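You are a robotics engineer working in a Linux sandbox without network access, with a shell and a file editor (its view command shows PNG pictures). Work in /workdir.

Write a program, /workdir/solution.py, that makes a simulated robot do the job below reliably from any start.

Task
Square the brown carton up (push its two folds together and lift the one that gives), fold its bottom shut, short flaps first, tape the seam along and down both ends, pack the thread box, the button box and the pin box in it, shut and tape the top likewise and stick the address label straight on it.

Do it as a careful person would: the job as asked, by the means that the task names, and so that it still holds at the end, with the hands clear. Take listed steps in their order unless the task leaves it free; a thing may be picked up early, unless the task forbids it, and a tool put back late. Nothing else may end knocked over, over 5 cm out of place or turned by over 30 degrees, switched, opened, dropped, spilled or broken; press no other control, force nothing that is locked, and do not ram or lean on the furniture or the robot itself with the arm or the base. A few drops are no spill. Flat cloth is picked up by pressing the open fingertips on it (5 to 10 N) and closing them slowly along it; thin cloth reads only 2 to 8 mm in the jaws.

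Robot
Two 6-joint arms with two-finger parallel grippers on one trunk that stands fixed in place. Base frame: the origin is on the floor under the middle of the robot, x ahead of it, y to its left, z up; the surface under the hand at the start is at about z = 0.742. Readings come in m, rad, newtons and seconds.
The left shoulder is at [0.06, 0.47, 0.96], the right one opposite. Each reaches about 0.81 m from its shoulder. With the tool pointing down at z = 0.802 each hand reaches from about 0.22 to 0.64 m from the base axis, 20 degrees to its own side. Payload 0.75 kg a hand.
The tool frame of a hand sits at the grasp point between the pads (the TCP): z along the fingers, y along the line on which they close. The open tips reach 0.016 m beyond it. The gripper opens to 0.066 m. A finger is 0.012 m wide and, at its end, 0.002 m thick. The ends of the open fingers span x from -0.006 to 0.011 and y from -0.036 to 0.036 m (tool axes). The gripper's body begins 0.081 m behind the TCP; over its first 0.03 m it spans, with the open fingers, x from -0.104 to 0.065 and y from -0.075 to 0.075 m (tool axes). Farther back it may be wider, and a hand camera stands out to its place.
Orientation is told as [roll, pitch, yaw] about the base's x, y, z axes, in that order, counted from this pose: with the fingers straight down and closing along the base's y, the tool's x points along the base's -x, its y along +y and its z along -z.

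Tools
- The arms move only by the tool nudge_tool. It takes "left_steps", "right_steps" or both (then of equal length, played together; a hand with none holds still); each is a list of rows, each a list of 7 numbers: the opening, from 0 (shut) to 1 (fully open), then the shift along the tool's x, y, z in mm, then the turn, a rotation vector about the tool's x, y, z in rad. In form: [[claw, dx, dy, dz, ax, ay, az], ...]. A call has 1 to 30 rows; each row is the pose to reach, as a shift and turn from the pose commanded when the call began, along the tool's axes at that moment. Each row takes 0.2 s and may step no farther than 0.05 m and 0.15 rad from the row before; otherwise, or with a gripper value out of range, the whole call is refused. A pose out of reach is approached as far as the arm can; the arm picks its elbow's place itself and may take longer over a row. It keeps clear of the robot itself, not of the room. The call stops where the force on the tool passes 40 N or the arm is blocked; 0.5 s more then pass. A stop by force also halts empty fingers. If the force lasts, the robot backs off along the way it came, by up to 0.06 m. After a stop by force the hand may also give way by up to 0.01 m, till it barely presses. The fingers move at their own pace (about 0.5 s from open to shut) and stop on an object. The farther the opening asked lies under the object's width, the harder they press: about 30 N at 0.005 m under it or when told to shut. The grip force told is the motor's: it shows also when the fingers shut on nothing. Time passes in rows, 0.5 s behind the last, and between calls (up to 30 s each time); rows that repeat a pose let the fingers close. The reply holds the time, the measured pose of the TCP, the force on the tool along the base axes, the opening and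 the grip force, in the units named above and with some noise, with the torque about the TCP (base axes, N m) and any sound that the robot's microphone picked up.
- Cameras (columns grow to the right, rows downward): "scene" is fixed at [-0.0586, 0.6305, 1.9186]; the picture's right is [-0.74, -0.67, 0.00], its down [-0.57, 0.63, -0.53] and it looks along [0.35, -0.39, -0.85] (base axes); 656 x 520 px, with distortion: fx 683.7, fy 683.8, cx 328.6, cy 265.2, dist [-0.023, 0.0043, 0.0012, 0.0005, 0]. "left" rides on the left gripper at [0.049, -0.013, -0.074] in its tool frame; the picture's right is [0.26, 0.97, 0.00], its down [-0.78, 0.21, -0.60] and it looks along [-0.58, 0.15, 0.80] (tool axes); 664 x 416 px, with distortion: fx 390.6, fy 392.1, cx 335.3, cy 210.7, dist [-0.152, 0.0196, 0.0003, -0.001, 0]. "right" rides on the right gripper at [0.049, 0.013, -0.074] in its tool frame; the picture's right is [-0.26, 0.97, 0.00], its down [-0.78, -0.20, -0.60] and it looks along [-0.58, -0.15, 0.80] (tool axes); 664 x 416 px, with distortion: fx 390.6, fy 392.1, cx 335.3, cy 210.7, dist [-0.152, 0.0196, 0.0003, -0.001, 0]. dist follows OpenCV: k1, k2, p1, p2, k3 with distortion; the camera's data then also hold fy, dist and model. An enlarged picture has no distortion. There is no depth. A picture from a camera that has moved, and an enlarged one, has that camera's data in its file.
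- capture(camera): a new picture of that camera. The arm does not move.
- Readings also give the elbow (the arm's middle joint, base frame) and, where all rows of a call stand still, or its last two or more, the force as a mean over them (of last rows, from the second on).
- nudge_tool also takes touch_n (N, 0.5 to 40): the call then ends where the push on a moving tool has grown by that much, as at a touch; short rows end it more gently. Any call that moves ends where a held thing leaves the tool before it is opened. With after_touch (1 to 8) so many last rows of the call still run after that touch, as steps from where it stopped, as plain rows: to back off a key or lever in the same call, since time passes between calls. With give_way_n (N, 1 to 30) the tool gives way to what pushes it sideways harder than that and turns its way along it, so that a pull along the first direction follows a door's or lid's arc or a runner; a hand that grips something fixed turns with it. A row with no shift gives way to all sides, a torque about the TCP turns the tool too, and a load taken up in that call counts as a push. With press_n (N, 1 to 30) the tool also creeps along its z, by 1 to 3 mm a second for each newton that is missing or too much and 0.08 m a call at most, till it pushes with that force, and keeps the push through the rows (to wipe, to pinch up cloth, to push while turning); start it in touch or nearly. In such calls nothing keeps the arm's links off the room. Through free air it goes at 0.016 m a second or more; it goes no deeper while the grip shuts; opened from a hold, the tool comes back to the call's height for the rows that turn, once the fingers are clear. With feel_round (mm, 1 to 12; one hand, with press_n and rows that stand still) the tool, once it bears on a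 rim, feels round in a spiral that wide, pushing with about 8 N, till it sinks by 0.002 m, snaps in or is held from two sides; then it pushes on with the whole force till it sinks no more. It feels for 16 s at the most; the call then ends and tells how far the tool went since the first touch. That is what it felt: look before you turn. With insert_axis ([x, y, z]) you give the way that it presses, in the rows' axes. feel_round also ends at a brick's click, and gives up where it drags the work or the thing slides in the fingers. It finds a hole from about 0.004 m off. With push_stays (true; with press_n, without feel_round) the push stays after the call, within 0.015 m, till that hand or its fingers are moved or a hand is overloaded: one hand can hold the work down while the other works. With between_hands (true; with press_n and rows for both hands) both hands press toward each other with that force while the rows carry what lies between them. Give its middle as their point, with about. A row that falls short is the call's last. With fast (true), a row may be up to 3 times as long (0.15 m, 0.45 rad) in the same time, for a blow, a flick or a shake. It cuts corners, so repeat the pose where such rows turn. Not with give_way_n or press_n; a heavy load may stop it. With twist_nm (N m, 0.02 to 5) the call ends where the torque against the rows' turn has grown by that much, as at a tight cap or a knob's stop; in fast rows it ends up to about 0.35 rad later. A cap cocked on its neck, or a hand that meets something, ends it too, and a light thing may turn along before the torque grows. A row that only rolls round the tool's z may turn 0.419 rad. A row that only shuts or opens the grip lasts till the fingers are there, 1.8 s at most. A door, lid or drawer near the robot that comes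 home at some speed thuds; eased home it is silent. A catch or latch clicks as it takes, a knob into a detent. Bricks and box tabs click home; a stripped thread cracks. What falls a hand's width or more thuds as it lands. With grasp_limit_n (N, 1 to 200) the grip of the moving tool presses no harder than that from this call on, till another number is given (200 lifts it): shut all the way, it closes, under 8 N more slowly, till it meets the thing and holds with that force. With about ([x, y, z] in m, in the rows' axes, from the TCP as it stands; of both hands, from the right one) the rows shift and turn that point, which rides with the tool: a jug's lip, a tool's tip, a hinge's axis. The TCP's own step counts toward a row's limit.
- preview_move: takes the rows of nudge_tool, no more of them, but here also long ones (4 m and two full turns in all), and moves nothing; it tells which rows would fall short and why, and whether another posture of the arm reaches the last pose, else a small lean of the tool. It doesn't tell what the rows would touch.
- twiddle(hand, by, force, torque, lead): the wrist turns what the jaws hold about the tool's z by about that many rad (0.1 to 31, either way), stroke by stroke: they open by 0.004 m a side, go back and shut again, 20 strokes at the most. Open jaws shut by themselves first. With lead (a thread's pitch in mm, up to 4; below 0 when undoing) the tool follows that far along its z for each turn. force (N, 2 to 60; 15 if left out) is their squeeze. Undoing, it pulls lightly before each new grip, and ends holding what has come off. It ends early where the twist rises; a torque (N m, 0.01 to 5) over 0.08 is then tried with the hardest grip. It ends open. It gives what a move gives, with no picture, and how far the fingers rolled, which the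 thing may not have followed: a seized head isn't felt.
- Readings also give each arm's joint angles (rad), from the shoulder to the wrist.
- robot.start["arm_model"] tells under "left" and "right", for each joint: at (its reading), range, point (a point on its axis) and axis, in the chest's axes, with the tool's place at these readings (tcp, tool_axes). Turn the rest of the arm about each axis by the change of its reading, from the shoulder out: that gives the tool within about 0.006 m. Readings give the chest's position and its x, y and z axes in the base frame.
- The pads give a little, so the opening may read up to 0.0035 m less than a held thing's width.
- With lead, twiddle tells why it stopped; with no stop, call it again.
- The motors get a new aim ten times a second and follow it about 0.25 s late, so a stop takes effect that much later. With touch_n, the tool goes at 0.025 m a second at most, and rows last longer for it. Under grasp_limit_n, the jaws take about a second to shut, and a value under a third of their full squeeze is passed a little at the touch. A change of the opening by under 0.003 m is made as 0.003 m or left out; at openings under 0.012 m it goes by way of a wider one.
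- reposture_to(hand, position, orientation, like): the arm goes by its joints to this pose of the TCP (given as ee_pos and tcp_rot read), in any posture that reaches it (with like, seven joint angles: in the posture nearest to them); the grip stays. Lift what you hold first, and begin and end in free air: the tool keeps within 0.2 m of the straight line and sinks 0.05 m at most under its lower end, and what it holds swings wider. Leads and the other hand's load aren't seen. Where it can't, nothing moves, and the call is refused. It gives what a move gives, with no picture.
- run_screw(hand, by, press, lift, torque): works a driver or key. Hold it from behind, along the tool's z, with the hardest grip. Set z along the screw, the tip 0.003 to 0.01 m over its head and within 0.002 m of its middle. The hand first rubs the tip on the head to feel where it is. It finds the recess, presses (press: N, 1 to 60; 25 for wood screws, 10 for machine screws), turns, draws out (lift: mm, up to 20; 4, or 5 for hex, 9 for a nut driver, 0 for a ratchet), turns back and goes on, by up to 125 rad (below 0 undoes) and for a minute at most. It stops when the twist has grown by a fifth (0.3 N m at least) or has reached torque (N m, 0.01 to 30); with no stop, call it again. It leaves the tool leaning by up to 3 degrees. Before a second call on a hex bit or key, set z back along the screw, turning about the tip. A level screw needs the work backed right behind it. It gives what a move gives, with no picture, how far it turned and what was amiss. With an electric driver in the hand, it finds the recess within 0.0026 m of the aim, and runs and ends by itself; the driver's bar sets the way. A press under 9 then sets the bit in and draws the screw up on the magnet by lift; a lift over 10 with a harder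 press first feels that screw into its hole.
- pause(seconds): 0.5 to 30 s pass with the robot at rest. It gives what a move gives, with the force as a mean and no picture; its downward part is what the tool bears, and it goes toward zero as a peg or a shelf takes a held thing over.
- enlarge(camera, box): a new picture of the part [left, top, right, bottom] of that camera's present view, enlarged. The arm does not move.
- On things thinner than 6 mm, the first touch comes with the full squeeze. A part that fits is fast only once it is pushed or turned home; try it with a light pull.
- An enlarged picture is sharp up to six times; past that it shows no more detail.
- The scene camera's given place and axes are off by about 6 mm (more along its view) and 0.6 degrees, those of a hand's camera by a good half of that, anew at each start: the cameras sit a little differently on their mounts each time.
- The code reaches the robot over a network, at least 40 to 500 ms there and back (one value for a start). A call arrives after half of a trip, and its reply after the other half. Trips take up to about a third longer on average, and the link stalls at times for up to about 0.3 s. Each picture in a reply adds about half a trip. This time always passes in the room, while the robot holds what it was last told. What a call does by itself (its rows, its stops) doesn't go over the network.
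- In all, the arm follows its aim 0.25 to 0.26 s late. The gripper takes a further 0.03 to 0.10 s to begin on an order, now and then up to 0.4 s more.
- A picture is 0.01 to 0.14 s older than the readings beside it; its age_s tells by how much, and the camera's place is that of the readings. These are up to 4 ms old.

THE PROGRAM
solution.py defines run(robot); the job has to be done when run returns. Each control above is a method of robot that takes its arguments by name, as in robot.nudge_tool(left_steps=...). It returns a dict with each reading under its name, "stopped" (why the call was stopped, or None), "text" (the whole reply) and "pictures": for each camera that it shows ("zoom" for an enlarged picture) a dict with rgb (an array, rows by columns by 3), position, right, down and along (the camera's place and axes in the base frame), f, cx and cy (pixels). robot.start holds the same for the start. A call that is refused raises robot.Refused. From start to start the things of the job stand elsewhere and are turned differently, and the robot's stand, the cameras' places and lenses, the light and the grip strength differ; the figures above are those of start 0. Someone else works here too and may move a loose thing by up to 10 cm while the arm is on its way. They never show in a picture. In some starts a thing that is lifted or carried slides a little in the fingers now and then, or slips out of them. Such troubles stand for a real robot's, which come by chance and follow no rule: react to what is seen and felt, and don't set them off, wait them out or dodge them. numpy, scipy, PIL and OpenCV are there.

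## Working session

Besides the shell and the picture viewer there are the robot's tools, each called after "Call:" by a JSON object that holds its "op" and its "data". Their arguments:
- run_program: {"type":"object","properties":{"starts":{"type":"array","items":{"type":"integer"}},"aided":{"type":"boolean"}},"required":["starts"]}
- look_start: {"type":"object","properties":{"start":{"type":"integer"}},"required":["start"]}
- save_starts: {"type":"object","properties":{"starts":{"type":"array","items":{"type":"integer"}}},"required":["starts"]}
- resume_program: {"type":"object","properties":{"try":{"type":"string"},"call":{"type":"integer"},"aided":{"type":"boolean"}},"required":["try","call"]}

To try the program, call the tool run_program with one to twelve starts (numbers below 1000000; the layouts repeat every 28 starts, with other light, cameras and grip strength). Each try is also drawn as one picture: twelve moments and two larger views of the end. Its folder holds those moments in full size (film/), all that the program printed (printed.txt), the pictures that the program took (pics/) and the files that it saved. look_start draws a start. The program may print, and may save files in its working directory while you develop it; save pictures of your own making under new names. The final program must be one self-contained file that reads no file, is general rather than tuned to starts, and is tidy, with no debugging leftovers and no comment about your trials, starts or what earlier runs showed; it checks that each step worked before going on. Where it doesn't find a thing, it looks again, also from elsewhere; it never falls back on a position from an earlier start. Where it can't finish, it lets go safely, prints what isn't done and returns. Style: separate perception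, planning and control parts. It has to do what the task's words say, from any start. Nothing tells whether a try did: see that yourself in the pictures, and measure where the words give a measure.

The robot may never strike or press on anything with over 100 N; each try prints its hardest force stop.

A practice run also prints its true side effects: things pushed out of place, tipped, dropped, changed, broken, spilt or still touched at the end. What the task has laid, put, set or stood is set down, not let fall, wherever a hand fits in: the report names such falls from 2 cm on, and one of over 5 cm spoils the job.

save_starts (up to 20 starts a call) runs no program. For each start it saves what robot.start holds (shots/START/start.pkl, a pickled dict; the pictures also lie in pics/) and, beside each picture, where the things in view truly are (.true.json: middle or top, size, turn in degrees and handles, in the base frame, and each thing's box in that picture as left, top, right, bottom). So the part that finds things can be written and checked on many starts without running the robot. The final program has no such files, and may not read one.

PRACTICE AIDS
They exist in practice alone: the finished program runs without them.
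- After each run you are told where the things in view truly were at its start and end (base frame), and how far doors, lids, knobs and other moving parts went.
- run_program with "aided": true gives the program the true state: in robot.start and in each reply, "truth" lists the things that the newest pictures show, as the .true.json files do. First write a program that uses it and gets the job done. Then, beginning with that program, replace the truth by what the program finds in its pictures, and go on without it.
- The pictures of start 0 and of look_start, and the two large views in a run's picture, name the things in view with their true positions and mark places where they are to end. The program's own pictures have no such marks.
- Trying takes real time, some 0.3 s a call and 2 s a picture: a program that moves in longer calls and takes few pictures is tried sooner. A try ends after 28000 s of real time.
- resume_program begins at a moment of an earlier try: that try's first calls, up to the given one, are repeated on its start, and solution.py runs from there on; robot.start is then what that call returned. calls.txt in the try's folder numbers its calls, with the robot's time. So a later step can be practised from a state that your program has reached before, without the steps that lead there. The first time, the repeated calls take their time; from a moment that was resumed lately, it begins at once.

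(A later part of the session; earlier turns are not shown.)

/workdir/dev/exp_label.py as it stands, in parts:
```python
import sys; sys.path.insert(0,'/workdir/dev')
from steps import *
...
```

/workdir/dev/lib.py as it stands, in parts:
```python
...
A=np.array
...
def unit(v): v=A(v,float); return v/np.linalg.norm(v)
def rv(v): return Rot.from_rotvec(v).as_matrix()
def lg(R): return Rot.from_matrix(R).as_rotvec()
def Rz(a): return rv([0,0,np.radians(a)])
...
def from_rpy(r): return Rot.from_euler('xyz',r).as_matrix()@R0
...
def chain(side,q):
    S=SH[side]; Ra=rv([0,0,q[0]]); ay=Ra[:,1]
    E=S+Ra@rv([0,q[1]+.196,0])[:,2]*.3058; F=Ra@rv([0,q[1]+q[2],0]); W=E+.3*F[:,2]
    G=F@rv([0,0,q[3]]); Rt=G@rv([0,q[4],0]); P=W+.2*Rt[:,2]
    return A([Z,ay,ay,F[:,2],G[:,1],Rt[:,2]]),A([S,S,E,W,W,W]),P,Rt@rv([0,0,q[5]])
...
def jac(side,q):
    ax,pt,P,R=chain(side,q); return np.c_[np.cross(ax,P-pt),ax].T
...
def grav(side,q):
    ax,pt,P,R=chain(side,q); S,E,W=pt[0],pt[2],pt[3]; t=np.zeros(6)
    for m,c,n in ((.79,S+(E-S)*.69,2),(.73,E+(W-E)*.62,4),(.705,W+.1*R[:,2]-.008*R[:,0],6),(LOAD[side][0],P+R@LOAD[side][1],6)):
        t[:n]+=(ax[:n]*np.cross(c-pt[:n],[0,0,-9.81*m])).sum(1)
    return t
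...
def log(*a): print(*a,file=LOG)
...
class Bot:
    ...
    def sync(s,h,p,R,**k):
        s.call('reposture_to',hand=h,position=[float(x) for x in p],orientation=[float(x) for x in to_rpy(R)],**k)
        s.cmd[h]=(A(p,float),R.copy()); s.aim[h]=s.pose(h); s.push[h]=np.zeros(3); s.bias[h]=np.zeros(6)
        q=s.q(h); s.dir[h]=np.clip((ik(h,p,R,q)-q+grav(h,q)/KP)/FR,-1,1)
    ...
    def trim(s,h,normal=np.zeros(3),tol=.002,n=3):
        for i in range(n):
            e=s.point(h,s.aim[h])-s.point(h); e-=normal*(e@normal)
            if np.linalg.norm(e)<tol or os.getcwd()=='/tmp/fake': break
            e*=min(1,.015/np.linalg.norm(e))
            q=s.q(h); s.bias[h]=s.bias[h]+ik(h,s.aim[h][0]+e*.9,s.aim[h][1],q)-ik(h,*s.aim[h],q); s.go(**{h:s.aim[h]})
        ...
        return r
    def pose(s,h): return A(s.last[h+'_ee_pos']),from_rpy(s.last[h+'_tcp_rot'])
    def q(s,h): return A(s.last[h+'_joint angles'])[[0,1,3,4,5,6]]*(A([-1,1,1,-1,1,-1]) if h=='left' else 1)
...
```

View /workdir/view/a.png

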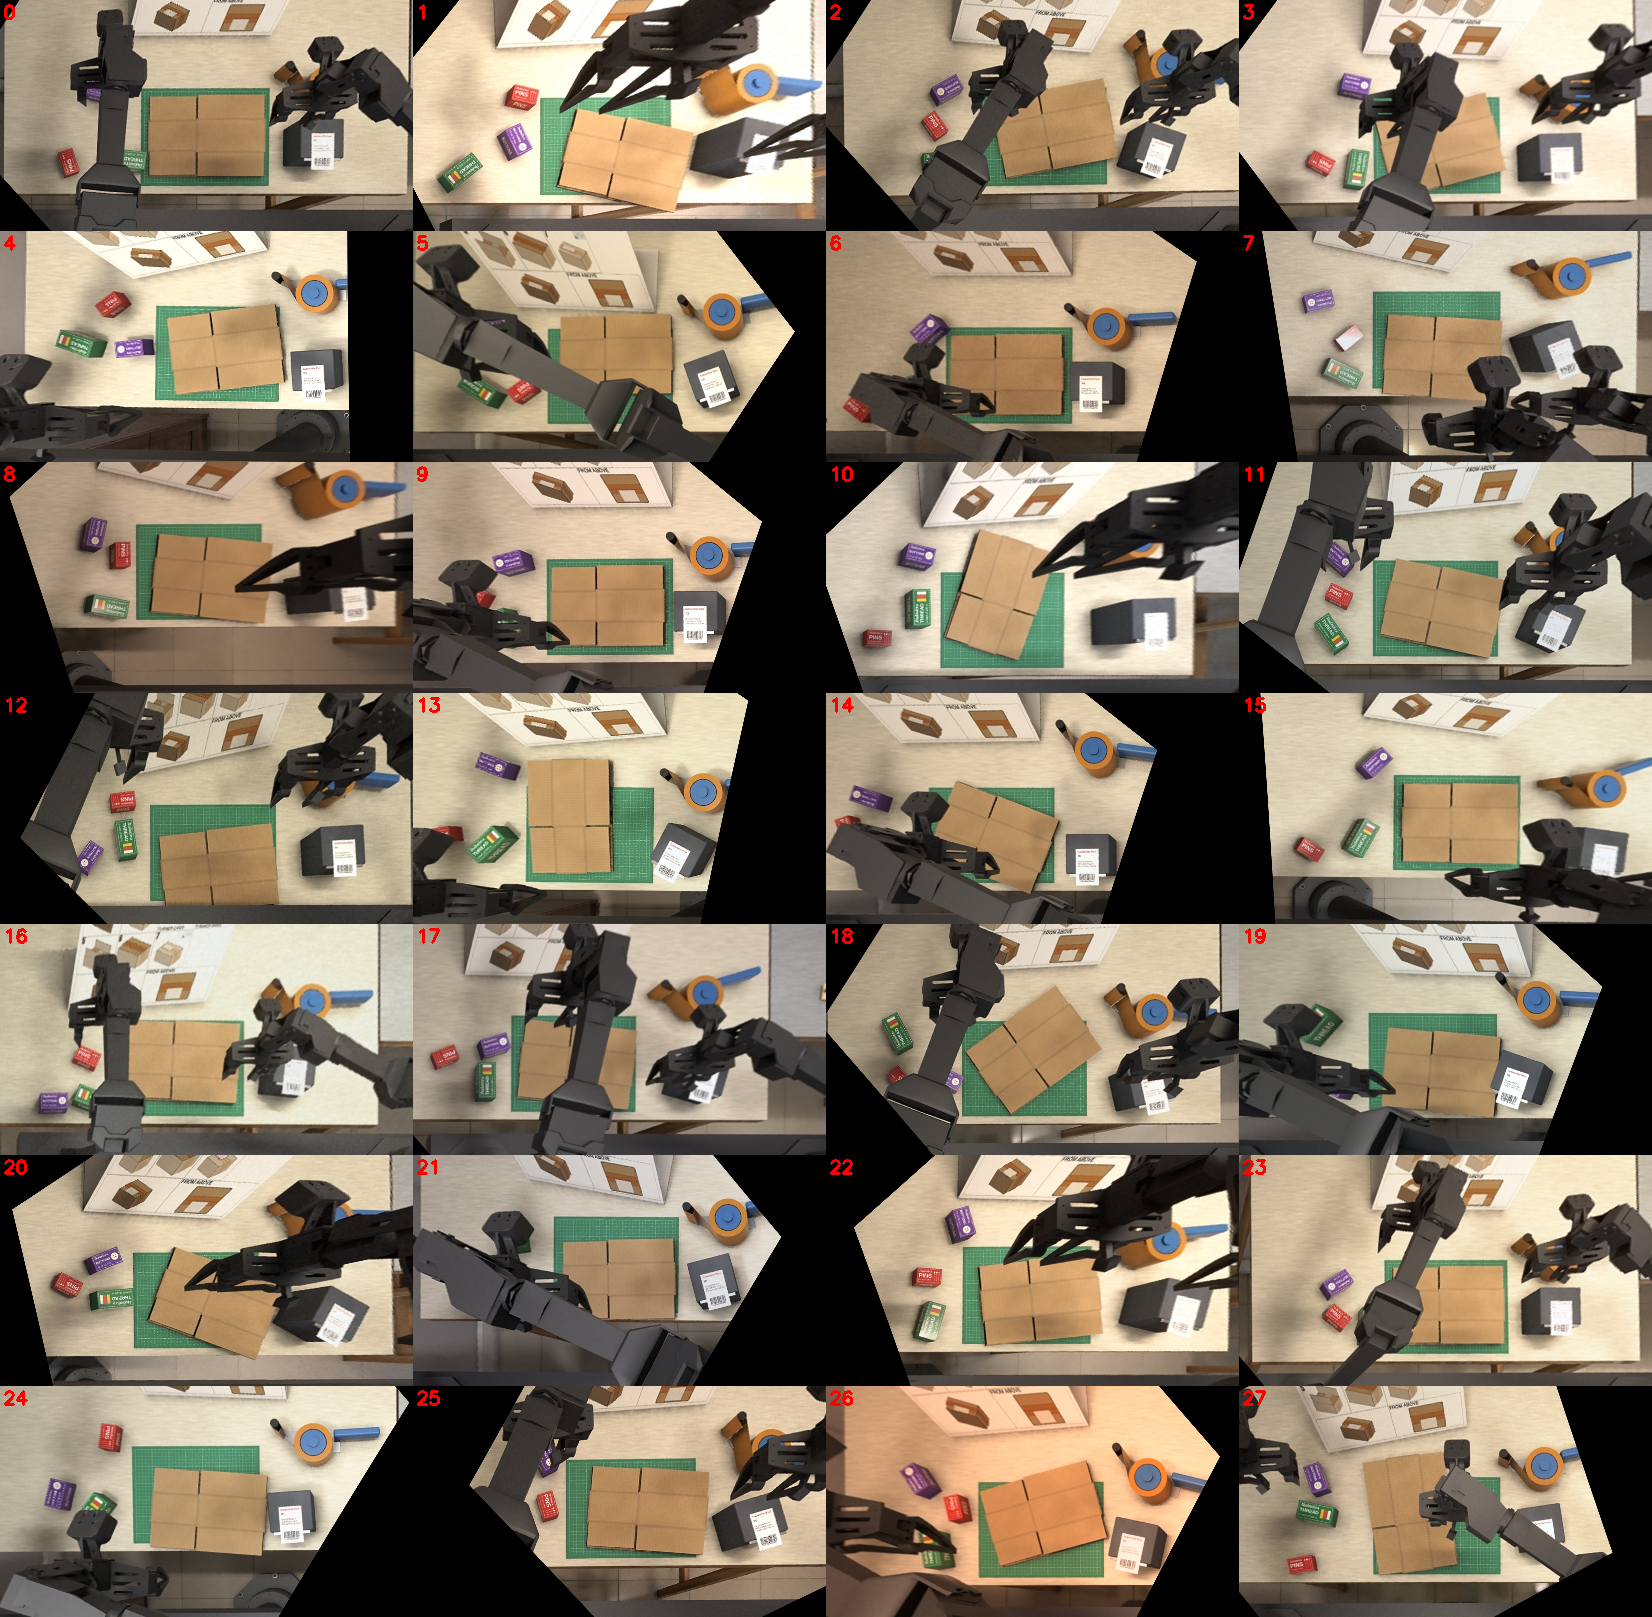

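```bash
cd /workdir; cat > dev/cal1.py <<'E'
import sys,os,pickle,cv2; sys.path.insert(0,'/workdir/dev'); os.makedirs('/tmp/fake',exist_ok=True); os.chdir('/tmp/fake')
from lib import *
from scipy.optimize import least_squares
from scipy.ndimage import map_coordinates
class Cam:
    def __init__(s,p):
        s.rgb=p['rgb']; s.p=A(p['position']); s.R=rv(lg(np.column_stack([p['right'],p['down'],p['along']]))); s.f=A([p['f'],p.get('fy',p['f'])]); s.c=A([p['cx'],p['cy']]); s.k=p.get('dist',np.zeros(5))
        L=np.log(cv2.GaussianBlur(s.rgb.astype('f4'),(0,0),.6)+12); s.G=L[...,1]-L[...,0]; s.L=L.mean(2); s.V=s.rgb.astype('f4')
    def proj(s,P,pose=None):
        p,R=pose or (s.p,s.R); d=(P-p)@R; z=np.maximum(d[:,2],.01); x,y=d[:,0]/z,d[:,1]/z; k1,k2,p1,p2,k3=s.k; r=np.minimum(x*x+y*y,2); k=1+k1*r+k2*r*r
        return np.c_[x*k+2*p1*x*y+p2*(r+2*x*x),y*k+p1*(r+2*y*y)+2*p2*x*y]*s.f+s.c
def samp(I,uv): return map_coordinates(I,[uv[...,1],uv[...,0]],order=1,mode='constant',cval=np.nan)
def edges(m,n=60):
    x,y,a,w,h=m; R=Rz(np.degrees(a)); t=np.linspace(-.48,.48,n); P=[];N=[]
    for s in (-1,1):
        P+=[np.c_[np.full(n,s*w/2),t*h,0*t],np.c_[t*w,np.full(n,s*h/2),0*t]]; N+=[np.tile([s,0,0],(n,1)),np.tile([0,s,0],(n,1))]
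    return np.vstack(P)@R.T+[x,y,.742],np.vstack(N)@R.T
def search(c,pose,m,rng):
    P,N=edges(m); uv=c.proj(P,pose); T=np.cross(Z,N); t=c.proj(P+.001*T,pose)-uv; n=np.c_[t[:,1],-t[:,0]]; n/=np.linalg.norm(n,axis=1)[:,None]+1e-9; n*=np.sign(((c.proj(P+.001*N,pose)-uv)*n).sum(1))[:,None]
    k=np.arange(-rng-4,rng+4.1,.5); g=uv[:,None]+k[None,:,None]*n[:,None]; G=samp(c.G,g); L=samp(c.L,g); V=samp(c.V[...,0],g)
    ok=(G[:,:-12]-G[:,12:]>.3)&(L[:,12:]>L[:,:-12]+.35)&(G[:,12:]>-.17); sc=np.where(ok,(V[:,8:-4]-V[:,4:-8])*np.exp(-.5*(k[6:-6]/rng)**2),0); i=np.nan_to_num(sc).argmax(1); good=sc[np.arange(len(i)),i]>20
    off=np.zeros(len(i))
    for j in np.flatnonzero(good):
        v=V[j,i[j]+1:i[j]+12]; d=np.maximum(np.diff(v),0)**2; off[j]=d@(k[i[j]+1:i[j]+11]+.25)/d.sum()
    return np.flatnonzero(good),(uv+off[:,None]*n)[good],n[good]
def moved(pose,x): return pose[0]+x[:3],rv(x[3:])@pose[1]
def fit(c,m):
    pose0=(c.p,c.R); x=np.zeros(6)
    for rng,sig in ((70,12),(40,5),(15,2),(5,1),(3,.5)):
        i,uv,n=search(c,moved(pose0,x),m,rng); P=edges(m)[0][i]
        r=least_squares(lambda x:np.r_[((c.proj(P,moved(pose0,x))-uv)*n).sum(1)/sig,x[:3]/.02,x[3:]/.1],x,loss='cauchy',x_scale=[.01]*3+[.03]*3); x=r.x
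    ok=np.abs(r.fun[:-6])<2
    return x,i[ok],uv[ok],n[ok],np.sqrt(np.diag(np.linalg.inv(r.jac.T@r.jac))),r.fun[:-6][ok].std()*sig
if __name__=='__main__':
    D=pickle.load(open(sys.argv[1],'rb')); m=A([.457,-.008,-.01,.288,.383]); out=[]
    for j,d in enumerate(D):
        c=Cam(d['pic']); x,i,uv,n,sd,rms=fit(c,m); print(j,d['h'],len(i),np.bincount(i//60,minlength=4),(x[:3]*1000).round(1),np.degrees(x[3:]).round(1),(sd[:3]*1000).round(1),round(rms,2))
        out.append((d['h'],d['q'],{k:v for k,v in d['pic'].items() if k!='rgb'},x,i,uv,n,d['r']))
    pickle.dump(out,open('/tmp/cal1.pkl','wb'))
E
python3 dev/cal1.py /workdir/runs/058_start15/data.pkl
```

```text
0 left 70 [25  0 33 12] [-9.6 -3.2 -5.6] [ 0.3 -1.7 -0.4] [2.7 1.1 9.5] 0.11
1 left 104 [50  3 36 15] [ 0.5 -4.8  2.2] [-0.1 -0.2 -0.9] [0.7 0.2 0.6] 0.1
2 left 167 [20 56 60 31] [-3.7 -6.9  3.7] [-1.  -0.9 -1.3] [0.6 0.4 0.2] 0.3
3 left 179 [35 24 60 60] [-12.8  -9.    4.4] [-0.4 -2.5 -0.9] [1.2 0.5 0.3] 0.32
4 left 108 [44 14 34 16] [-14.4 -10.3   3.7] [-0.  -2.9 -1. ] [0.9 0.4 0.2] 0.24
5 left 96 [49 16 12 19] [-14.3 -11.6   5.4] [ 0.5 -2.8 -0.8] [1.5 1.5 1.2] 0.26
6 left 150 [59  5 54 32] [-7.1 -9.2  4.5] [ 1.1 -1.8  0.1] [0.5 0.3 0.5] 0.12
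7 left 124 [17  3 53 51] [-5.5 -3.9 -1.9] [ 0.7 -1.1 -0.3] [1.9 0.6 0.4] 0.14
8 left 119 [17  0 52 50] [-6.3 -4.3 -1.9] [ 0.8 -1.2 -0.3] [1.7 0.6 0.4] 0.08
9 left 125 [17  3 53 52] [-5.9 -4.1 -2.1] [ 0.7 -1.2 -0.3] [1.9 0.7 0.4] 0.17
10 left 105 [22  4 50 29] [-5.7 -4.2 -2.1] [ 0.8 -0.2 -0.1] [0.7 0.4 0.6] 0.12
11 left 124 [26  0 49 49] [ -9.9 -10.8  -2.7] [ 1.6 -0.2  0.2] [4.4 0.6 0.3] 0.09
12 left 97 [49 38  2  8] [  9.  -34.1  20.1] [ 5.8  1.3 -2. ] [2.5 3.5 2.4] 0.18
13 left 109 [34 49 26  0] [-12.1 -15.6  -2.6] [ 1.7 -0.2  0.2] [0.8 1.  0.3] 0.09
14 left 77 [19 39 19  0] [ -9.4 -16.4  -1.1] [ 1.6 -0.4  0.1] [1.  1.1 0.4] 0.08
15 left 108 [40  3 41 24] [-15.6  -7.1  -3.7] [ 1.8 -1.5  0.2] [1.1 0.2 0.3] 0.13
16 left 52 [13  0  2 37] [-1.9 -7.5 -0.4] [ 1.2 -1.1 -0.3] [15.4  4.8  5.4] 0.14
17 left 131 [44 47 40  0] [ -4.7 -14.5   0.8] [ 0.7 -1.   0.1] [0.3 0.7 0.3] 0.09
18 left 62 [ 8 20 25  9] [ 1.   1.  -1.6] [-1.8 -0.7 -1.6] [1.4 0.8 0.5] 0.3
19 left 62 [ 7 22 26  7] [ 1.1  1.1 -1.2] [-1.7 -0.7 -1.7] [1.2 0.7 0.5] 0.24
20 left 60 [ 8 17 25 10] [ 0.7  1.  -1.3] [-1.8 -0.8 -1.6] [1.5 0.7 0.5] 0.31
21 left 77 [ 7  6 31 33] [-13.3  -1.7  -2.8] [-1.8 -2.3 -2.3] [8.2 3.6 7.6] 0.35
22 left 157 [ 0 55 60 42] [-17.7 -16.    6.7] [-0.6 -1.2 -1.5] [0.6 0.7 0.3] 0.07
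23 left 86 [ 3 25 56  2] [-33.1 -43.3   6. ] [ 3.  -2.7  0.3] [2.  2.7 0.5] 0.13
24 left 125 [24  0 41 60] [-13.2 -11.   -2.6] [-0.1  0.5 -2.1] [0.5 0.9 1.9] 0.07
25 left 109 [ 3 48 43 15] [-6.7 -4.4 -1.2] [-0.4  1.4 -2.5] [0.8 0.8 0.4] 0.24
26 left 166 [60  0 54 52] [-3.6 -9.2  1.5] [-0.3  0.2 -2. ] [0.8 0.3 0.5] 0.1
27 left 122 [54 51 17  0] [-11.8 -12.5  -2.1] [ 1.6 -0.3 -0.5] [0.4 1.  0.7] 0.11
28 left 131 [19 19 44 49] [ -9.7 -20.2   5.3] [ 0.2 -0.6  0.4] [0.4 1.  0.4] 0.33
29 left 88 [ 4  0 24 60] [-0.3 -1.8 -4.8] [ 0.9 -0.1 -0.8] [9.2 5.5 4. ] 0.08
30 left 90 [ 4  0 26 60] [-3.7 -3.9 -3.3] [ 1.3 -0.5 -0.4] [9.5 5.7 3.7] 0.09
31 left 91 [ 4  0 27 60] [-0.4 -2.2 -4.4] [ 1.  -0.1 -0.7] [9.2 5.6 3.9] 0.09
32 right 155 [43 50 41 21] [-11.9 -12.   -0.1] [-0.5  2.8 -3.1] [1.9 0.4 0.5] 0.33
33 right 108 [27 53 28  0] [-9.8 -8.3  3.2] [-0.9  1.7 -4.2] [3.2 0.8 1.2] 0.08
34 right 117 [39 26 51  1] [-15.9  -8.7   1.4] [-1.1 -0.  -4.7] [1.1 0.3 0.5] 0.12
35 right 137 [33 53 35 16] [-13.3  -9.4   0.7] [-1.6  1.8 -3.6] [1.3 0.3 0.3] 0.16
36 right 82 [ 0  0 31 51] [-6.9 -1.1 -2. ] [-0.4  2.8 -3.4] [ 4.5 18.9 19. ] 0.13
37 right 109 [15  0 34 60] [-7.  -7.9  5.8] [ 0.6  1.9 -4.1] [1.  2.1 1.6] 0.08
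38 right 153 [47 45 24 37] [-12.9 -18.    7.4] [ 1.4  0.4 -4.7] [1.3 0.8 1.3] 0.38
39 right 119 [33 42 14 30] [ -7.6 -14.9  10.2] [ 1.9  0.1 -4.8] [1.  1.1 0.4] 0.27
40 right 119 [34 42 14 29] [ -7.4 -15.4  10.2] [ 2.   0.2 -4.8] [1.2 1.1 0.4] 0.28
41 right 119 [32 43 14 30] [ -7.5 -15.3  10. ] [ 2.   0.1 -4.8] [1.  1.1 0.4] 0.27
42 right 99 [20 39 14 26] [-14.6 -13.1   0.7] [ 2.4 -1.8 -4.4] [0.5 0.6 0.5] 0.32
43 right 96 [17  0 31 48] [-14.6  -1.5   4. ] [ 1.2 -1.  -4.7] [0.8 1.4 0.4] 0.07
44 right 108 [ 0  9 46 53] [-15.6  -5.8   9.8] [ 0.5  0.4 -4.7] [3.2 5.  1.2] 0.08
45 right 106 [29  0 17 60] [-6.2 -9.   3.9] [ 0.   2.7 -3.5] [1.1 1.  0.4] 0.06
46 right 126 [23  0 43 60] [-10.5 -12.7   0.6] [ 1.   3.  -3.2] [0.6 0.9 0.7] 0.09
47 right 65 [ 3  0 21 41] [ -9.7 -11.    0.4] [ 1.   4.2 -1.7] [12.9 10.9  6.2] 0.06
48 right 162 [13 45 56 48] [-12.  -16.6  -2. ] [ 1.6  3.5 -2.7] [0.7 0.2 0.4] 0.31
49 right 119 [36 26 57  0] [-14.4 -11.2   2.7] [ 3.5 -0.4 -3.3] [1.5 0.2 0.4] 0.08
50 right 87 [ 0  0 39 48] [-12.8   1.6  -2.2] [ 4.3  1.2 -1.2] [12.2 19.4 18.8] 0.08
51 right 86 [ 0  0 39 47] [-13.1   1.6  -2. ] [ 4.3  1.2 -1.2] [11.9 19.4 18.9] 0.05
52 right 86 [ 0  0 39 47] [-13.    1.6  -2.1] [ 4.3  1.1 -1.2] [12.  19.4 18.9] 0.09
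53 right 77 [41  0  0 36] [-10.    5.9   8. ] [ 2.9  2.2 -1.4] [11.4 20.9 22.2] 0.07
54 right 67 [33  0  3 31] [-9.2  1.7 10.8] [ 2.7  2.4 -2.2] [ 3.5 10.4  1.3] 0.05
55 right 93 [ 8  0 33 52] [-13.2  -3.    8.6] [ 4.7  1.9 -0.6] [3.1 2.4 1.9] 0.07
56 right 87 [ 7  0 34 46] [-14.3  -5.7   4.8] [ 1.8  4.4 -0.9] [1.5 1.3 1. ] 0.06
57 right 96 [26  0 60 10] [-17.3  -3.6   4.4] [ 1.9  3.9 -1.5] [3.2 0.6 4.2] 0.08
58 right 114 [45 49 20  0] [-15.7  -6.6   6.1] [ 3.4  2.9 -1.6] [0.6 2.4 1.8] 0.08
59 right 77 [32  0 45  0] [-7.9  0.1 11.6] [ 2.7  1.6 -3.7] [19.9 20.   8. ] 0.09
60 right 78 [16  0 20 42] [-11.6   1.4  11.9] [ 3.4  1.5 -3.2] [ 1.6  3.6 10.1] 0.07
61 right 88 [25 32 25  6] [-25.3 -13.9   4.7] [ 4.1 -3.9 -2.3] [3.1 1.6 0.3] 0.22
62 right 87 [24 32 25  6] [-25.2 -13.8   4.9] [ 4.1 -3.9 -2.3] [2.9 1.5 0.3] 0.18
63 right 88 [26 32 25  5] [-24.6 -14.    4.7] [ 4.1 -3.8 -2.2] [3.2 1.6 0.3] 0.26
64 scene 188 [60  8 60 60] [ 3.5 -0.9 -2.8] [-0.   0.  -0.1] [2.2 1.  1.5] 0.12
65 zoom 219 [60 39 60 60] [ 3.2 -0.9 -4.5] [-0.1 -0.  -0. ] [1.1 0.3 0.6] 0.17
66 zoom 81 [ 0  0 39 42] [ 4.4 -0.8  1.5] [ 0.1  0.  -0.1] [ 7.8 19.5 19. ] 0.08
67 zoom 89 [ 0 41 48  0] [ 3.5 -0.3  1.1] [ 0.  -0.  -0.1] [ 6.2 19.9 19.1] 0.09
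68 zoom 84 [40  0  0 44] [ 1.2  0.1 -0.3] [-0.  -0.1  0. ] [ 5.4 19.6 19.3] 0.08
69 zoom 96 [47 49  0  0] [ 1.7  0.1 -0.3] [-0.  -0.1  0. ] [ 4.3 19.9 19.4] 0.09
```

```bash
cd /workdir; cat > dev/cal2.py <<'E'
import sys; sys.path.insert(0,'/workdir/dev')
from cal1 import *
D=pickle.load(open('/tmp/cal1.pkl','rb')); D=[d for j,d in enumerate(D) if j not in (12,23)]
V=[]
for h,q,pic,x,i,uv,n,r in D:
    c=Cam(dict(pic,rgb=np.zeros((2,2,3))))
    if h in SH:
        p,R=fk(h,q); pr,Rr=A(r[h+'_ee_pos']),from_rpy(r[h+'_tcp_rot'])
        if len(V)%16==0: print('fk-read',(p-pr)*1000,np.degrees(lg(R@Rr.T)),Rr.T@(c.p-pr))
        V.append((h,q,c,i,uv,n,grav(h,q),p,R))
    else: V.append((h,q,c,i,uv,n,0,0,0))
def run(groups,show=True):
    S={'mat':[.01,.01,.01,.003,.003],'scene':[.006]*3+[.01]*3}
    for h in SH:
        for g,s in groups.items(): S[h+g]=s
    idx={}; k=0
    for g,s in S.items(): idx[g]=slice(k,k+len(s)); k+=len(s)
    sig=np.concatenate([A(s) for s in S.values()])
    def res(z,split=False):
        x=z*sig; G=lambda g,n=6: x[idx[g]] if g in idx else np.zeros(n); P=edges(A([.457,-.008,-.01,.288,.383])+G('mat'))[0]; out=[]
        for h,q,c,i,uv,n,t,p,R in V:
            if h in SH:
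                p2,R2=fk(h,q+G(h+'off')+G(h+'flex')*t+G(h+'gain')*(q-A([0,0,1.5,0,1,0]))+G(h+'sin')*np.sin(q)+G(h+'cos')*np.cos(q)+G(h+'play')*np.tanh(t/.02)); e=G(h+'eye'); B=G(h+'base'); Rb=rv(B[3:]); p2=SH[h]+B[:3]+Rb@(p2-SH[h]); R2=Rb@R2
                L=G(h+'link',3); ax,pt,_,_=chain(h,q); p2=p2+L[0]*unit(pt[2]-pt[0])+L[1]*unit(pt[3]-pt[2])
                pose=(p2+R2@(R.T@(c.p-p)+e[:3]),R2@rv(e[3:])@R.T@c.R)
            else: pose=moved((c.p,c.R),G('scene'))
            out.append(((c.proj(P[i],pose)-uv)*n).sum(1)[::2])
        return out if split else np.r_[np.concatenate(out)/1.,z]
    r=least_squares(res,np.zeros(k),loss='soft_l1',max_nfev=15); o=res(r.x,True); print(list(groups),'rms',np.sqrt(np.mean(np.concatenate(o)**2)).round(3))
    sd=np.sqrt(np.diag(np.linalg.inv(r.jac.T@r.jac)))*sig
    if show:
        for g in S: print('  ',g,(r.x*sig)[idx[g]]*1000,'+-',(sd[idx[g]]*1000).round(1))
        print(np.round([np.sqrt(np.mean(a**2)) for a in o],1))
E6=[.004]*3+[.006]*3
if __name__=='__main__':
    run(dict(off=[.03]*6,eye=E6),0)
    run(dict(off=[.03]*6,eye=E6,flex=[.01]*6))
    run(dict(off=[.03]*6,eye=E6,flex=[.01]*6,play=[.01]*6))
    run(dict(off=[.03]*6,eye=E6,flex=[.01]*6,play=[.01]*6,gain=[.01]*6,base=[.003]*6,link=[.002]*3))
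E
time python3 dev/cal2.py
```

```text
fk-read [-0.1322  0.2681 -0.7591] [ 0.0345  0.084  -0.0519] [ 0.0485 -0.0135 -0.0745]
fk-read [0.2072 0.3156 0.3905] [ 0.0283 -0.0803 -0.0195] [ 0.0486 -0.0117 -0.0748]
fk-read [0.2048 0.2749 0.0561] [ 0.0003 -0.1166  0.0261] [ 0.0482  0.0121 -0.0741]
fk-read [-0.3406  0.4623  0.0708] [-0.0119 -0.0616  0.0863] [ 0.0489  0.013  -0.0737]
['off', 'eye'] rms 0.416
['off', 'eye', 'flex'] rms 0.368
   mat [11.1289 11.3844 17.9678  2.4267 -2.43  ] +- [0.2 0.2 0.4 0.1 0.2]
   scene [-0.4601  5.3022 11.5132 10.7465 -1.1432 17.6584] +- [1.2 0.5 0.7 0.6 1.1 0.7]
   leftoff [ -1.697   -2.3407   6.2371  26.0991 -18.7386 -20.4508] +- [0.3 1.2 1.1 0.2 0.3 6.1]
   lefteye [ 5.1227  0.0593 -2.1772  5.4591 -1.7852 -1.2356] +- [0.2 0.4 0.2 0.5 0.4 6.1]
   leftflex [ 0.      0.5006 -0.7581 -1.7998  0.2113  6.7659] +- [10.   0.1  0.3  0.9  0.6  8.9]
   rightoff [  9.491    2.7333  -1.7025  -0.3322 -30.7105  64.0696] +- [0.3 1.4 1.3 0.2 0.3 7.5]
   righteye [ 3.9282  0.6917 -4.4983  4.8671 -4.6763  3.573 ] +- [0.2 0.4 0.2 0.4 0.5 7.4]
   rightflex [ 0.     -0.4118 -1.3478 -0.3688 -0.6243 20.9412] +- [10.   0.1  0.5  0.8  0.6 11.1]
[0.4 0.3 0.2 0.4 0.4 0.2 0.3 0.3 0.2 0.3 0.2 0.4 0.6 0.3 0.4 0.5 0.2 0.3 0.3 0.2 0.3 0.1 0.5 0.5 0.3 0.6 0.4 0.3 0.4 0.5 0.3 0.3 0.2 0.3 0.4 0.3 0.2 0.3 0.3 0.4 0.4 0.5 0.4 0.4 0.3 0.3 0.2 0.1 0.2
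 0.5 0.2 0.7 0.9 0.4 0.4 0.4 0.7 0.4 1.  0.4 0.4 0.3 0.3 0.1 0.1 0.2 0.1 0.1]
['off', 'eye', 'flex', 'play'] rms 0.357
   mat [11.1165 11.3292 17.859   2.3513 -2.5133] +- [0.2 0.2 0.4 0.1 0.2]
   scene [-0.3809  5.0824 11.2842 10.7078 -1.1451 17.5495] +- [1.2 0.5 0.7 0.6 1.1 0.7]
   leftoff [ -1.7229  -2.107    5.0509  25.9444 -18.8422 -20.463 ] +- [0.3 9.6 9.6 0.2 0.3 6. ]
   lefteye [ 5.0424  0.1363 -2.0854  5.5412 -1.5566 -0.9826] +- [0.2 0.4 0.2 0.5 0.4 6. ]
   leftflex [ 0.      0.4784 -0.5267  0.1415  0.6867  2.134 ] +- [10.   0.1  0.3  1.1  0.8 10.2]
   leftplay [ 0.     -0.2383  0.5613 -0.5785 -0.1433  0.2964] +- [10.   9.5  9.5  0.2  0.2  0.5]
   rightoff [  9.42     3.1675  -3.0554  -0.3177 -30.7398  64.5913] +- [0.3 9.6 9.6 0.2 0.3 7.2]
   righteye [ 3.8682  0.6905 -4.4406  4.9817 -4.7235  3.2147] +- [0.2 0.4 0.2 0.4 0.5 7.2]
   rightflex [ 0.     -0.5136 -0.8212  0.9896  0.9026  2.1651] +- [10.   0.1  0.5  1.1  0.7 10.2]
   rightplay [ 0.      0.3499 -0.3418 -0.5681 -0.6504  1.0138] +- [10.   9.5  9.5  0.3  0.2  0.5]
[0.3 0.4 0.2 0.3 0.4 0.2 0.3 0.3 0.2 0.3 0.3 0.3 0.6 0.3 0.3 0.4 0.2 0.3 0.3 0.2 0.2 0.2 0.5 0.5 0.3 0.6 0.4 0.3 0.4 0.5 0.3 0.2 0.2 0.3 0.5 0.3 0.2 0.3 0.3 0.4 0.4 0.3 0.5 0.4 0.3 0.4 0.2 0.1 0.2
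 0.5 0.2 0.5 0.9 0.5 0.4 0.4 0.6 0.3 0.9 0.4 0.4 0.2 0.3 0.1 0.1 0.2 0.1 0.1]
['off', 'eye', 'flex', 'play', 'gain', 'base', 'link'] rms 0.261
   mat [ 9.4554  7.4908 11.3042  2.4659 -2.4118] +- [2.6 2.7 4.4 0.8 1. ]
   scene [ 2.905   1.6519 11.6695 10.8176 -1.2842 11.0374] +- [3.6 3.3 2.1 0.6 1.1 4.4]
   leftoff [ -6.6494  -4.8366   0.795   25.5938 -18.1654 -20.4624] +- [ 5.4 10.5  9.9  0.2  0.7  6.1]
   lefteye [ 4.9108  0.1835 -1.2985  5.4992 -1.5389 -1.2189] +- [0.3 0.4 0.5 0.5 0.6 6.1]
   leftflex [ 0.     -0.4657  1.4404 -0.1828  0.9712  2.7999] +- [10.   0.4  0.7  1.8  0.9 10.5]
   leftplay [ 0.     -0.5262  0.0897 -0.4748 -0.1742 -0.0424] +- [10.   9.5  9.5  0.2  0.2  0.5]
   leftgain [ 1.0531  7.2976  2.2535 -0.6154  1.3974  0.6865] +- [1.2 2.4 1.3 0.4 0.8 0.2]
   leftbase [ 0.5109 -1.801   1.0031  4.445   0.6577 -0.0631] +- [2.6 2.5 0.9 1.7 1.6 3. ]
   leftlink [-0.5035  0.7659 -0.    ] +- [0.9 0.9 2. ]
   rightoff [ -0.5462 -17.3215   3.2935  -0.9273 -30.7793  62.0788] +- [ 5.4 11.8 10.6  0.2  0.6  6.8]
   righteye [ 3.6834  0.2612 -4.5024  5.2093 -3.9222  2.7118] +- [0.3 0.4 0.5 0.5 0.5 6.8]
   rightflex [-0.      0.286   0.0168 -1.1642 -0.4119 -0.4551] +- [10.   0.8  1.2  1.4  0.8  9.9]
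   rightplay [ 0.     -1.6936  0.3658 -0.1521 -0.3382  0.4105] +- [10.   9.9  9.5  0.3  0.2  0.5]
   rightgain [ 2.1654  2.2402  0.793  -0.2221  0.3692 -0.1559] +- [1.1 3.9 1.3 0.4 0.7 0.2]
   rightbase [-2.2026  0.6187  0.1836 -1.1556 10.2875 -0.0025] +- [3.7 2.5 1.  1.3 1.4 3. ]
   rightlink [-0.6566 -0.1867  0.    ] +- [0.8 0.9 2. ]
[0.2 0.2 0.2 0.2 0.4 0.3 0.3 0.2 0.2 0.2 0.3 0.3 0.5 0.4 0.3 0.3 0.2 0.4 0.4 0.2 0.1 0.2 0.4 0.4 0.3 0.3 0.3 0.2 0.3 0.3 0.3 0.2 0.2 0.3 0.2 0.1 0.2 0.1 0.3 0.2 0.2 0.1 0.4 0.2 0.3 0.2 0.2 0.2 0.1
 0.3 0.2 0.3 0.4 0.3 0.3 0.4 0.3 0.2 0.2 0.3 0.2 0.2 0.3 0.1 0.1 0.2 0.1 0.1]
real	0m29.523s
user	0m35.274s
sys	0m0.096s
```

```bash
cd /workdir
python3 - <<'E'
import pickle,numpy as np,cv2,json
H=np.zeros((3,500,500)); S=np.zeros((3,500,500,3)); 
for n in range(28):
    P=pickle.load(open(f'shots/{n}/start.pkl','rb'))['pictures']; o=''
    for k,c in enumerate(('scene','left','right')):
        p=P[c]; im=cv2.GaussianBlur(p['rgb'].astype('f4'),(0,0),.8); L=np.log(im+8); a=L[...,1]-L[...,0]; b=L[...,2]-L[...,0]; l=L.mean(2)
        v,u=np.mgrid[:l.shape[0],:l.shape[1]]; d=((u-p['cx'])/p['f'])[...,None]*p['right']+((v-p['cy'])/p['f'])[...,None]*p['down']+p['along']; t=(.742-p['position'][2])/d[...,2]; W=p['position']+t[...,None]*d
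        on=(t>0)&(W[...,0]>.33)&(W[...,0]<.62)&(np.abs(W[...,1])<.55)
        if on.sum()<3000: o+='  none'; continue
        m=on&(l>np.percentile(l[on],80)); w=np.median(a[m]),np.median(b[m]),np.median(l[m]); o+=' '+str(np.median(im[m],0).astype(int))
        g=cv2.magnitude(cv2.Sobel(l,5,1,0),cv2.Sobel(l,5,0,1))<.25
        for j,(x,y) in enumerate(((a-w[0],b-w[1]),(b-w[1],l-w[2]+1))):
            i1=np.clip((x[on&g]*125+250).astype(int),0,499); i2=np.clip((250-y[on&g]*125).astype(int),0,499)
            np.add.at(H[j],(i2,i1),1); np.add.at(S[j],(i2,i1),im[on&g])
    print(n,o,end=' |' if n%2==0 else '\n')
out=[]
for j in range(2):
    al=np.clip(np.log1p(H[j])/4,0,1)[...,None]; im=S[j]/(H[j][...,None]+1e-9)*al+np.array([150,200,255])*(1-al); im=cv2.resize(im.astype('u1'),(800,800),interpolation=0)
    for t in range(0,800,100): im[t,::4]=0; im[::4,t]=0
    out.append(im)
cv2.imwrite('view/a.png',np.hstack(out)[...,::-1])
E
```

```text
0  [212 195 165] [199 182 158] [228 212 183] |1  [254 250 222] [254 254 236] [235 222 191]
2  [213 193 162] [252 238 208] [254 239 200] |3  [251 235 211] [238 226 204] [218 207 190]
4  [250 238 209] [241 242 206] [194 184 167] |5  [242 222 182] [217 198 162] [207 188 156]
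6  [220 192 157] [224 196 162] [186 167 138] |7  [218 205 184] [211 199 178] [236 223 197]
8  [187 164 138] [253 240 203] [226 198 167] |9  [233 207 177] [253 237 205] [217 199 176]
10  [239 226 204] [179 176 165] [209 202 188] |11  [210 203 180] [250 240 211] [213 207 182]
12  [203 188 156] [203 187 147] [193 176 142] |13  [216 203 172] [249 225 187] [231 206 168]
14  [225 207 176] [223 204 173] [215 193 163] |15  [225 213 185] [228 216 186] [253 237 202]
16  [232 229 207] [247 247 223] [237 224 193] |17  [193 180 162] [186 168 151] [219 195 172]
18  [192 175 148] [232 215 187] [196 178 152] |19  [220 212 186] [221 208 178] [211 197 172]
20  [216 198 168] [192 173 145] [183 167 136] |21  [214 206 195] [241 229 213] [250 239 224]
22  [236 214 180] [196 184 156] [203 192 165] |23  [243 227 193] [238 219 183] [220 209 173]
24  [243 235 216] [248 239 219] [222 216 194] |25  [213 189 160] [194 177 151] [237 216 186]
26  [254 210 160] [254 247 212] [246 228 188] |27  [234 214 180] [251 229 191] [213 183 147]
```

View /workdir/view/a.png

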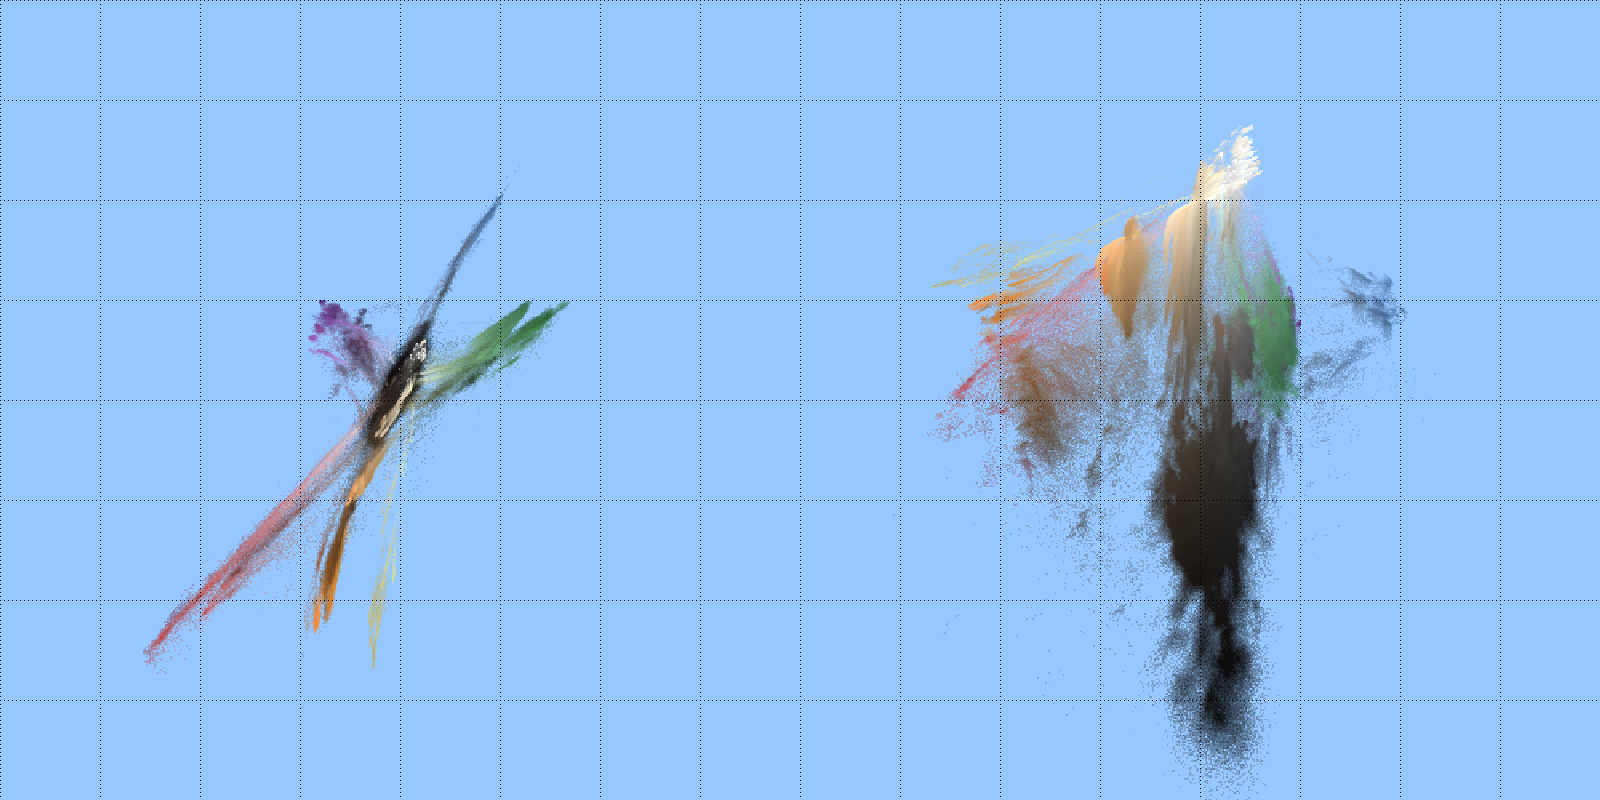

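```bash
cd /workdir; python3 - <<'E'
import pickle,glob,re,collections
C=collections.Counter(); ex={}
for f in glob.glob('runs/*/trace.pkl'):
    F=open(f,'rb')
    while True:
        try: n,k,c,r=pickle.load(F)
        except Exception: break
        L=[l for l in r['text'].split('\n') if l and not l.startswith(('left_','right_','time_s','chest','left joints','right joints'))]
        for l in L+['STOPPED='+str(r['stopped']),'HEARD='+str(r.get('heard'))[:12]]:
            key=re.sub(r'[-\d.]+','#',l).replace('left','H').replace('right','H')[:70]; C[key]+=1; ex[key]=l
for k,v in C.most_common(30): print(v,ex[k][:330])
E
ls runs/052_start15/pics | tail -8; cat dev/model.py | head -30 | cut -c1-220
```

```text
1163 STOPPED=None
1156 HEARD=None
746 stops so far: 3
74 stops so far: 6, the hardest at 56 N
19 heard: rip
19 HEARD=rip
15 stopped in row 3 (right hand): the force on the tool changed by as much as was asked; the commanded pose now lies on the row's line, as far along as the tool got
15 STOPPED=stopped in row 3 (right hand): the force on the tool changed by as much as was asked; the commanded pose now lies on the row's line, as far along as the tool got
6 stopped in row 4 (right hand): the force on the tool passed its limit at 56 N (the readings are from after the stop); the commanded pose is now the measured one
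6 STOPPED=stopped in row 4 (right hand): the force on the tool passed its limit at 56 N (the readings are from after the stop); the commanded pose is now the measured one
5 left hand out of reach, approached as far as the arm can: row 1 (row 1: the arm would meet the robot's body; short by 0.031 m and 0.0 rad)
5 heard: rip, rip, rip
5 HEARD=rip, rip, ri
5 stopped in row 10 (left hand): the arm was blocked; the commanded pose is now the measured one
5 STOPPED=stopped in row 10 (left hand): the arm was blocked; the commanded pose is now the measured one
4 stopped in row 1 (right hand): the held thing left the tool; the commanded pose is now the measured one
4 STOPPED=stopped in row 1 (right hand): the held thing left the tool; the commanded pose is now the measured one
4 heard: rip, rip
4 HEARD=rip, rip
3 heard: snap
3 HEARD=snap
1 heard: rip, snap, rip
1 HEARD=rip, snap, r
1 heard: rip, rip, snap, rip
1 HEARD=rip, rip, sn
1 heard: rip, snap
1 HEARD=rip, snap
1 heard: thud
1 HEARD=thud
1 heard: thud, thud, thud
522_scene.json
522_scene.png
524_right.json
524_right.png
526_right.json
526_right.png
527_zoom.json
527_zoom.png
from lib import *
from scipy.spatial import ConvexHull
import cv2, itertools
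def box(x,y,z): return A(list(itertools.product(x,y,z)),float)
def hand_parts(side,g):
    h=g*.033; P={}
    for s in (-1,1):
        P[f'finger{s}']=np.vstack([box((-.003,.009),(s*h,s*(h+.002)),(.016,)),box((-.027,.028),(s*h,s*(h+.02)),(-.054,)),box((-.02,.02),(s*h,s*(h+.022)),(-.078,))])
    c=-.013 if side=='left' else .013
    P['rail']=box((-.03,.032),(-.075,.075),(-.106,-.078)); P['cam']=box((.03,.066),(c-.012,c+.012),(-.094,-.070))
    P['d405']=box((-.118,-.06),(-.022,.022),(-.14,-.092)); P['mount']=box((-.06,-.03),(-.02,.02),(-.135,-.085)); P['wrist']=box((-.032,.04),(-.035,.035),(-.22,-.106))
    return P
def arm_parts(side,p,R,g):
    P={side[0]+':'+k:v@R.T+p for k,v in hand_parts(side,g).items()}
    q=ik(side,p,R)
    if q is not None:
        Ra=rv([0,0,q[0]]); U=Ra@rv([0,q[1]+.196,0]); F=Ra@rv([0,q[1]+q[2],0]); E=SH[side]+.3058*U[:,2]
        P[side[0]+':upper']=box((-.025,.025),(-.03,.03),(0,.3))@U.T+SH[side]
        P[side[0]+':fore']=box((-.025,.025),(-.025,.025),(-.02,.2))@F.T+E; P[side[0]+':fore2']=box((-.035,.035),(-.035,.035),(.2,.32))@F.T+E
    return P
def obox(c,size,R): s=A(size)/2; return box((-s[0],s[0]),(-s[1],s[1]),(-s[2],s[2]))@R.T+c
_F={}
def sep(a,b):
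    """lower bound of distance (negative: overlap) between convex point sets, by separating axes"""
    def axes(v):
        H=ConvexHull(v); n=np.unique(np.round(H.equations[:,:3],3),axis=0); return n
    na,nb=axes(a),axes(b); N=np.vstack([na,nb,np.cross(na[:,None],nb[None]).reshape(-1,3),a.mean(0)-b.mean(0)])
    L=np.linalg.norm(N,axis=1); N=N[L>1e-3]/L[L>1e-3,None]; pa,pb=a@N.T,b@N.T
    return max((pa.min(0)-pb.max(0)).max(),(pb.min(0)-pa.max(0)).max())
def clash(P,Q,lim=.01):
```

```bash
cd /workdir; ls runs/040_start15/pics runs/039_start15/pics | grep png | tr '\n' ' '; python3 - <<'E'
import sys; sys.path.insert(0,'dev')
import cv2,numpy as np,json,pickle
I=[]
for n in (4,6,24,7,21,26):
    p=pickle.load(open(f'shots/{n}/start.pkl','rb'))['pictures']['scene']; T={t['name']:t for t in json.load(open(f'shots/{n}/pics/000_scene.true.json'))['things']}
    t=T.get('blue tape gun')
    if not t: continue
    l,tp,r,b=t['box']; cx,cy=(l+r)//2,(tp+b)//2; im=cv2.getRectSubPix(p['rgb'],(160,120),(cx,cy)); I.append(cv2.resize(im,None,fx=3,fy=3,interpolation=cv2.INTER_CUBIC))
for n in range(28):
    for c in ('right',):
        T={t['name']:t for t in json.load(open(f'shots/{n}/pics/000_{c}.true.json'))['things']}
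        if 'blue tape gun' in T: print(n,T['blue tape gun']['box'],end='; ')
cv2.imwrite('view/a.png',np.hstack(I[:3])[...,::-1])
E
```

```text
000_left.png 000_right.png 000_scene.png 004_scene.png 005_scene.png 028_scene.png 051_scene.png 074_scene.png 196_zoom.png 197_scene.png 218_scene.png 219_scene.png 224_scene.png 225_left.png 227_scene.png 228_zoom.png 231_scene.png 232_zoom.png 234_scene.png 235_zoom.png 237_scene.png 238_zoom.png 239_left.png 0 [130, 242, 284, 313]; 1 [61, 309, 300, 409]; 2 [94, 267, 267, 365]; 3 [98, 242, 264, 320]; 17 [92, 323, 301, 426]; 22 [107, 259, 280, 331]; 23 [53, 173, 274, 272]; 27 [134, 224, 314, 322]; Traceback (most recent call last):
  File "<stdin>", line 13, in <module>
    return _nx.concatenate(arrs, 1, dtype=dtype, casting=casting)
           ~~~~~~~~~~~~~~~^^^^^^^^^^^^^^^^^^^^^^^^^^^^^^^^^^^^^^^
ValueError: need at least one array to concatenate
```

```bash
cd /workdir; python3 - <<'E'
import cv2,numpy as np,json,pickle
I=[]
for n in (0,2,23):
    im=cv2.imread(f'shots/{n}/pics/000_right.png'); T={t['name']:t for t in json.load(open(f'shots/{n}/pics/000_right.true.json'))['things']}
    l,tp,r,b=T['blue tape gun']['box']; I.append(cv2.resize(cv2.getRectSubPix(im,(264,200),((l+r)//2,(tp+b)//2)),None,fx=2,fy=2,interpolation=cv2.INTER_CUBIC))
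J=[cv2.resize(cv2.imread(f'runs/040_start15/pics/{f}.png'),(528,400),interpolation=cv2.INTER_AREA) for f in ('228_zoom','232_zoom','239_left')]
cv2.imwrite('view/a.png',np.vstack([np.hstack(I),np.hstack(J)]))
E
```

```text
(no output)
```

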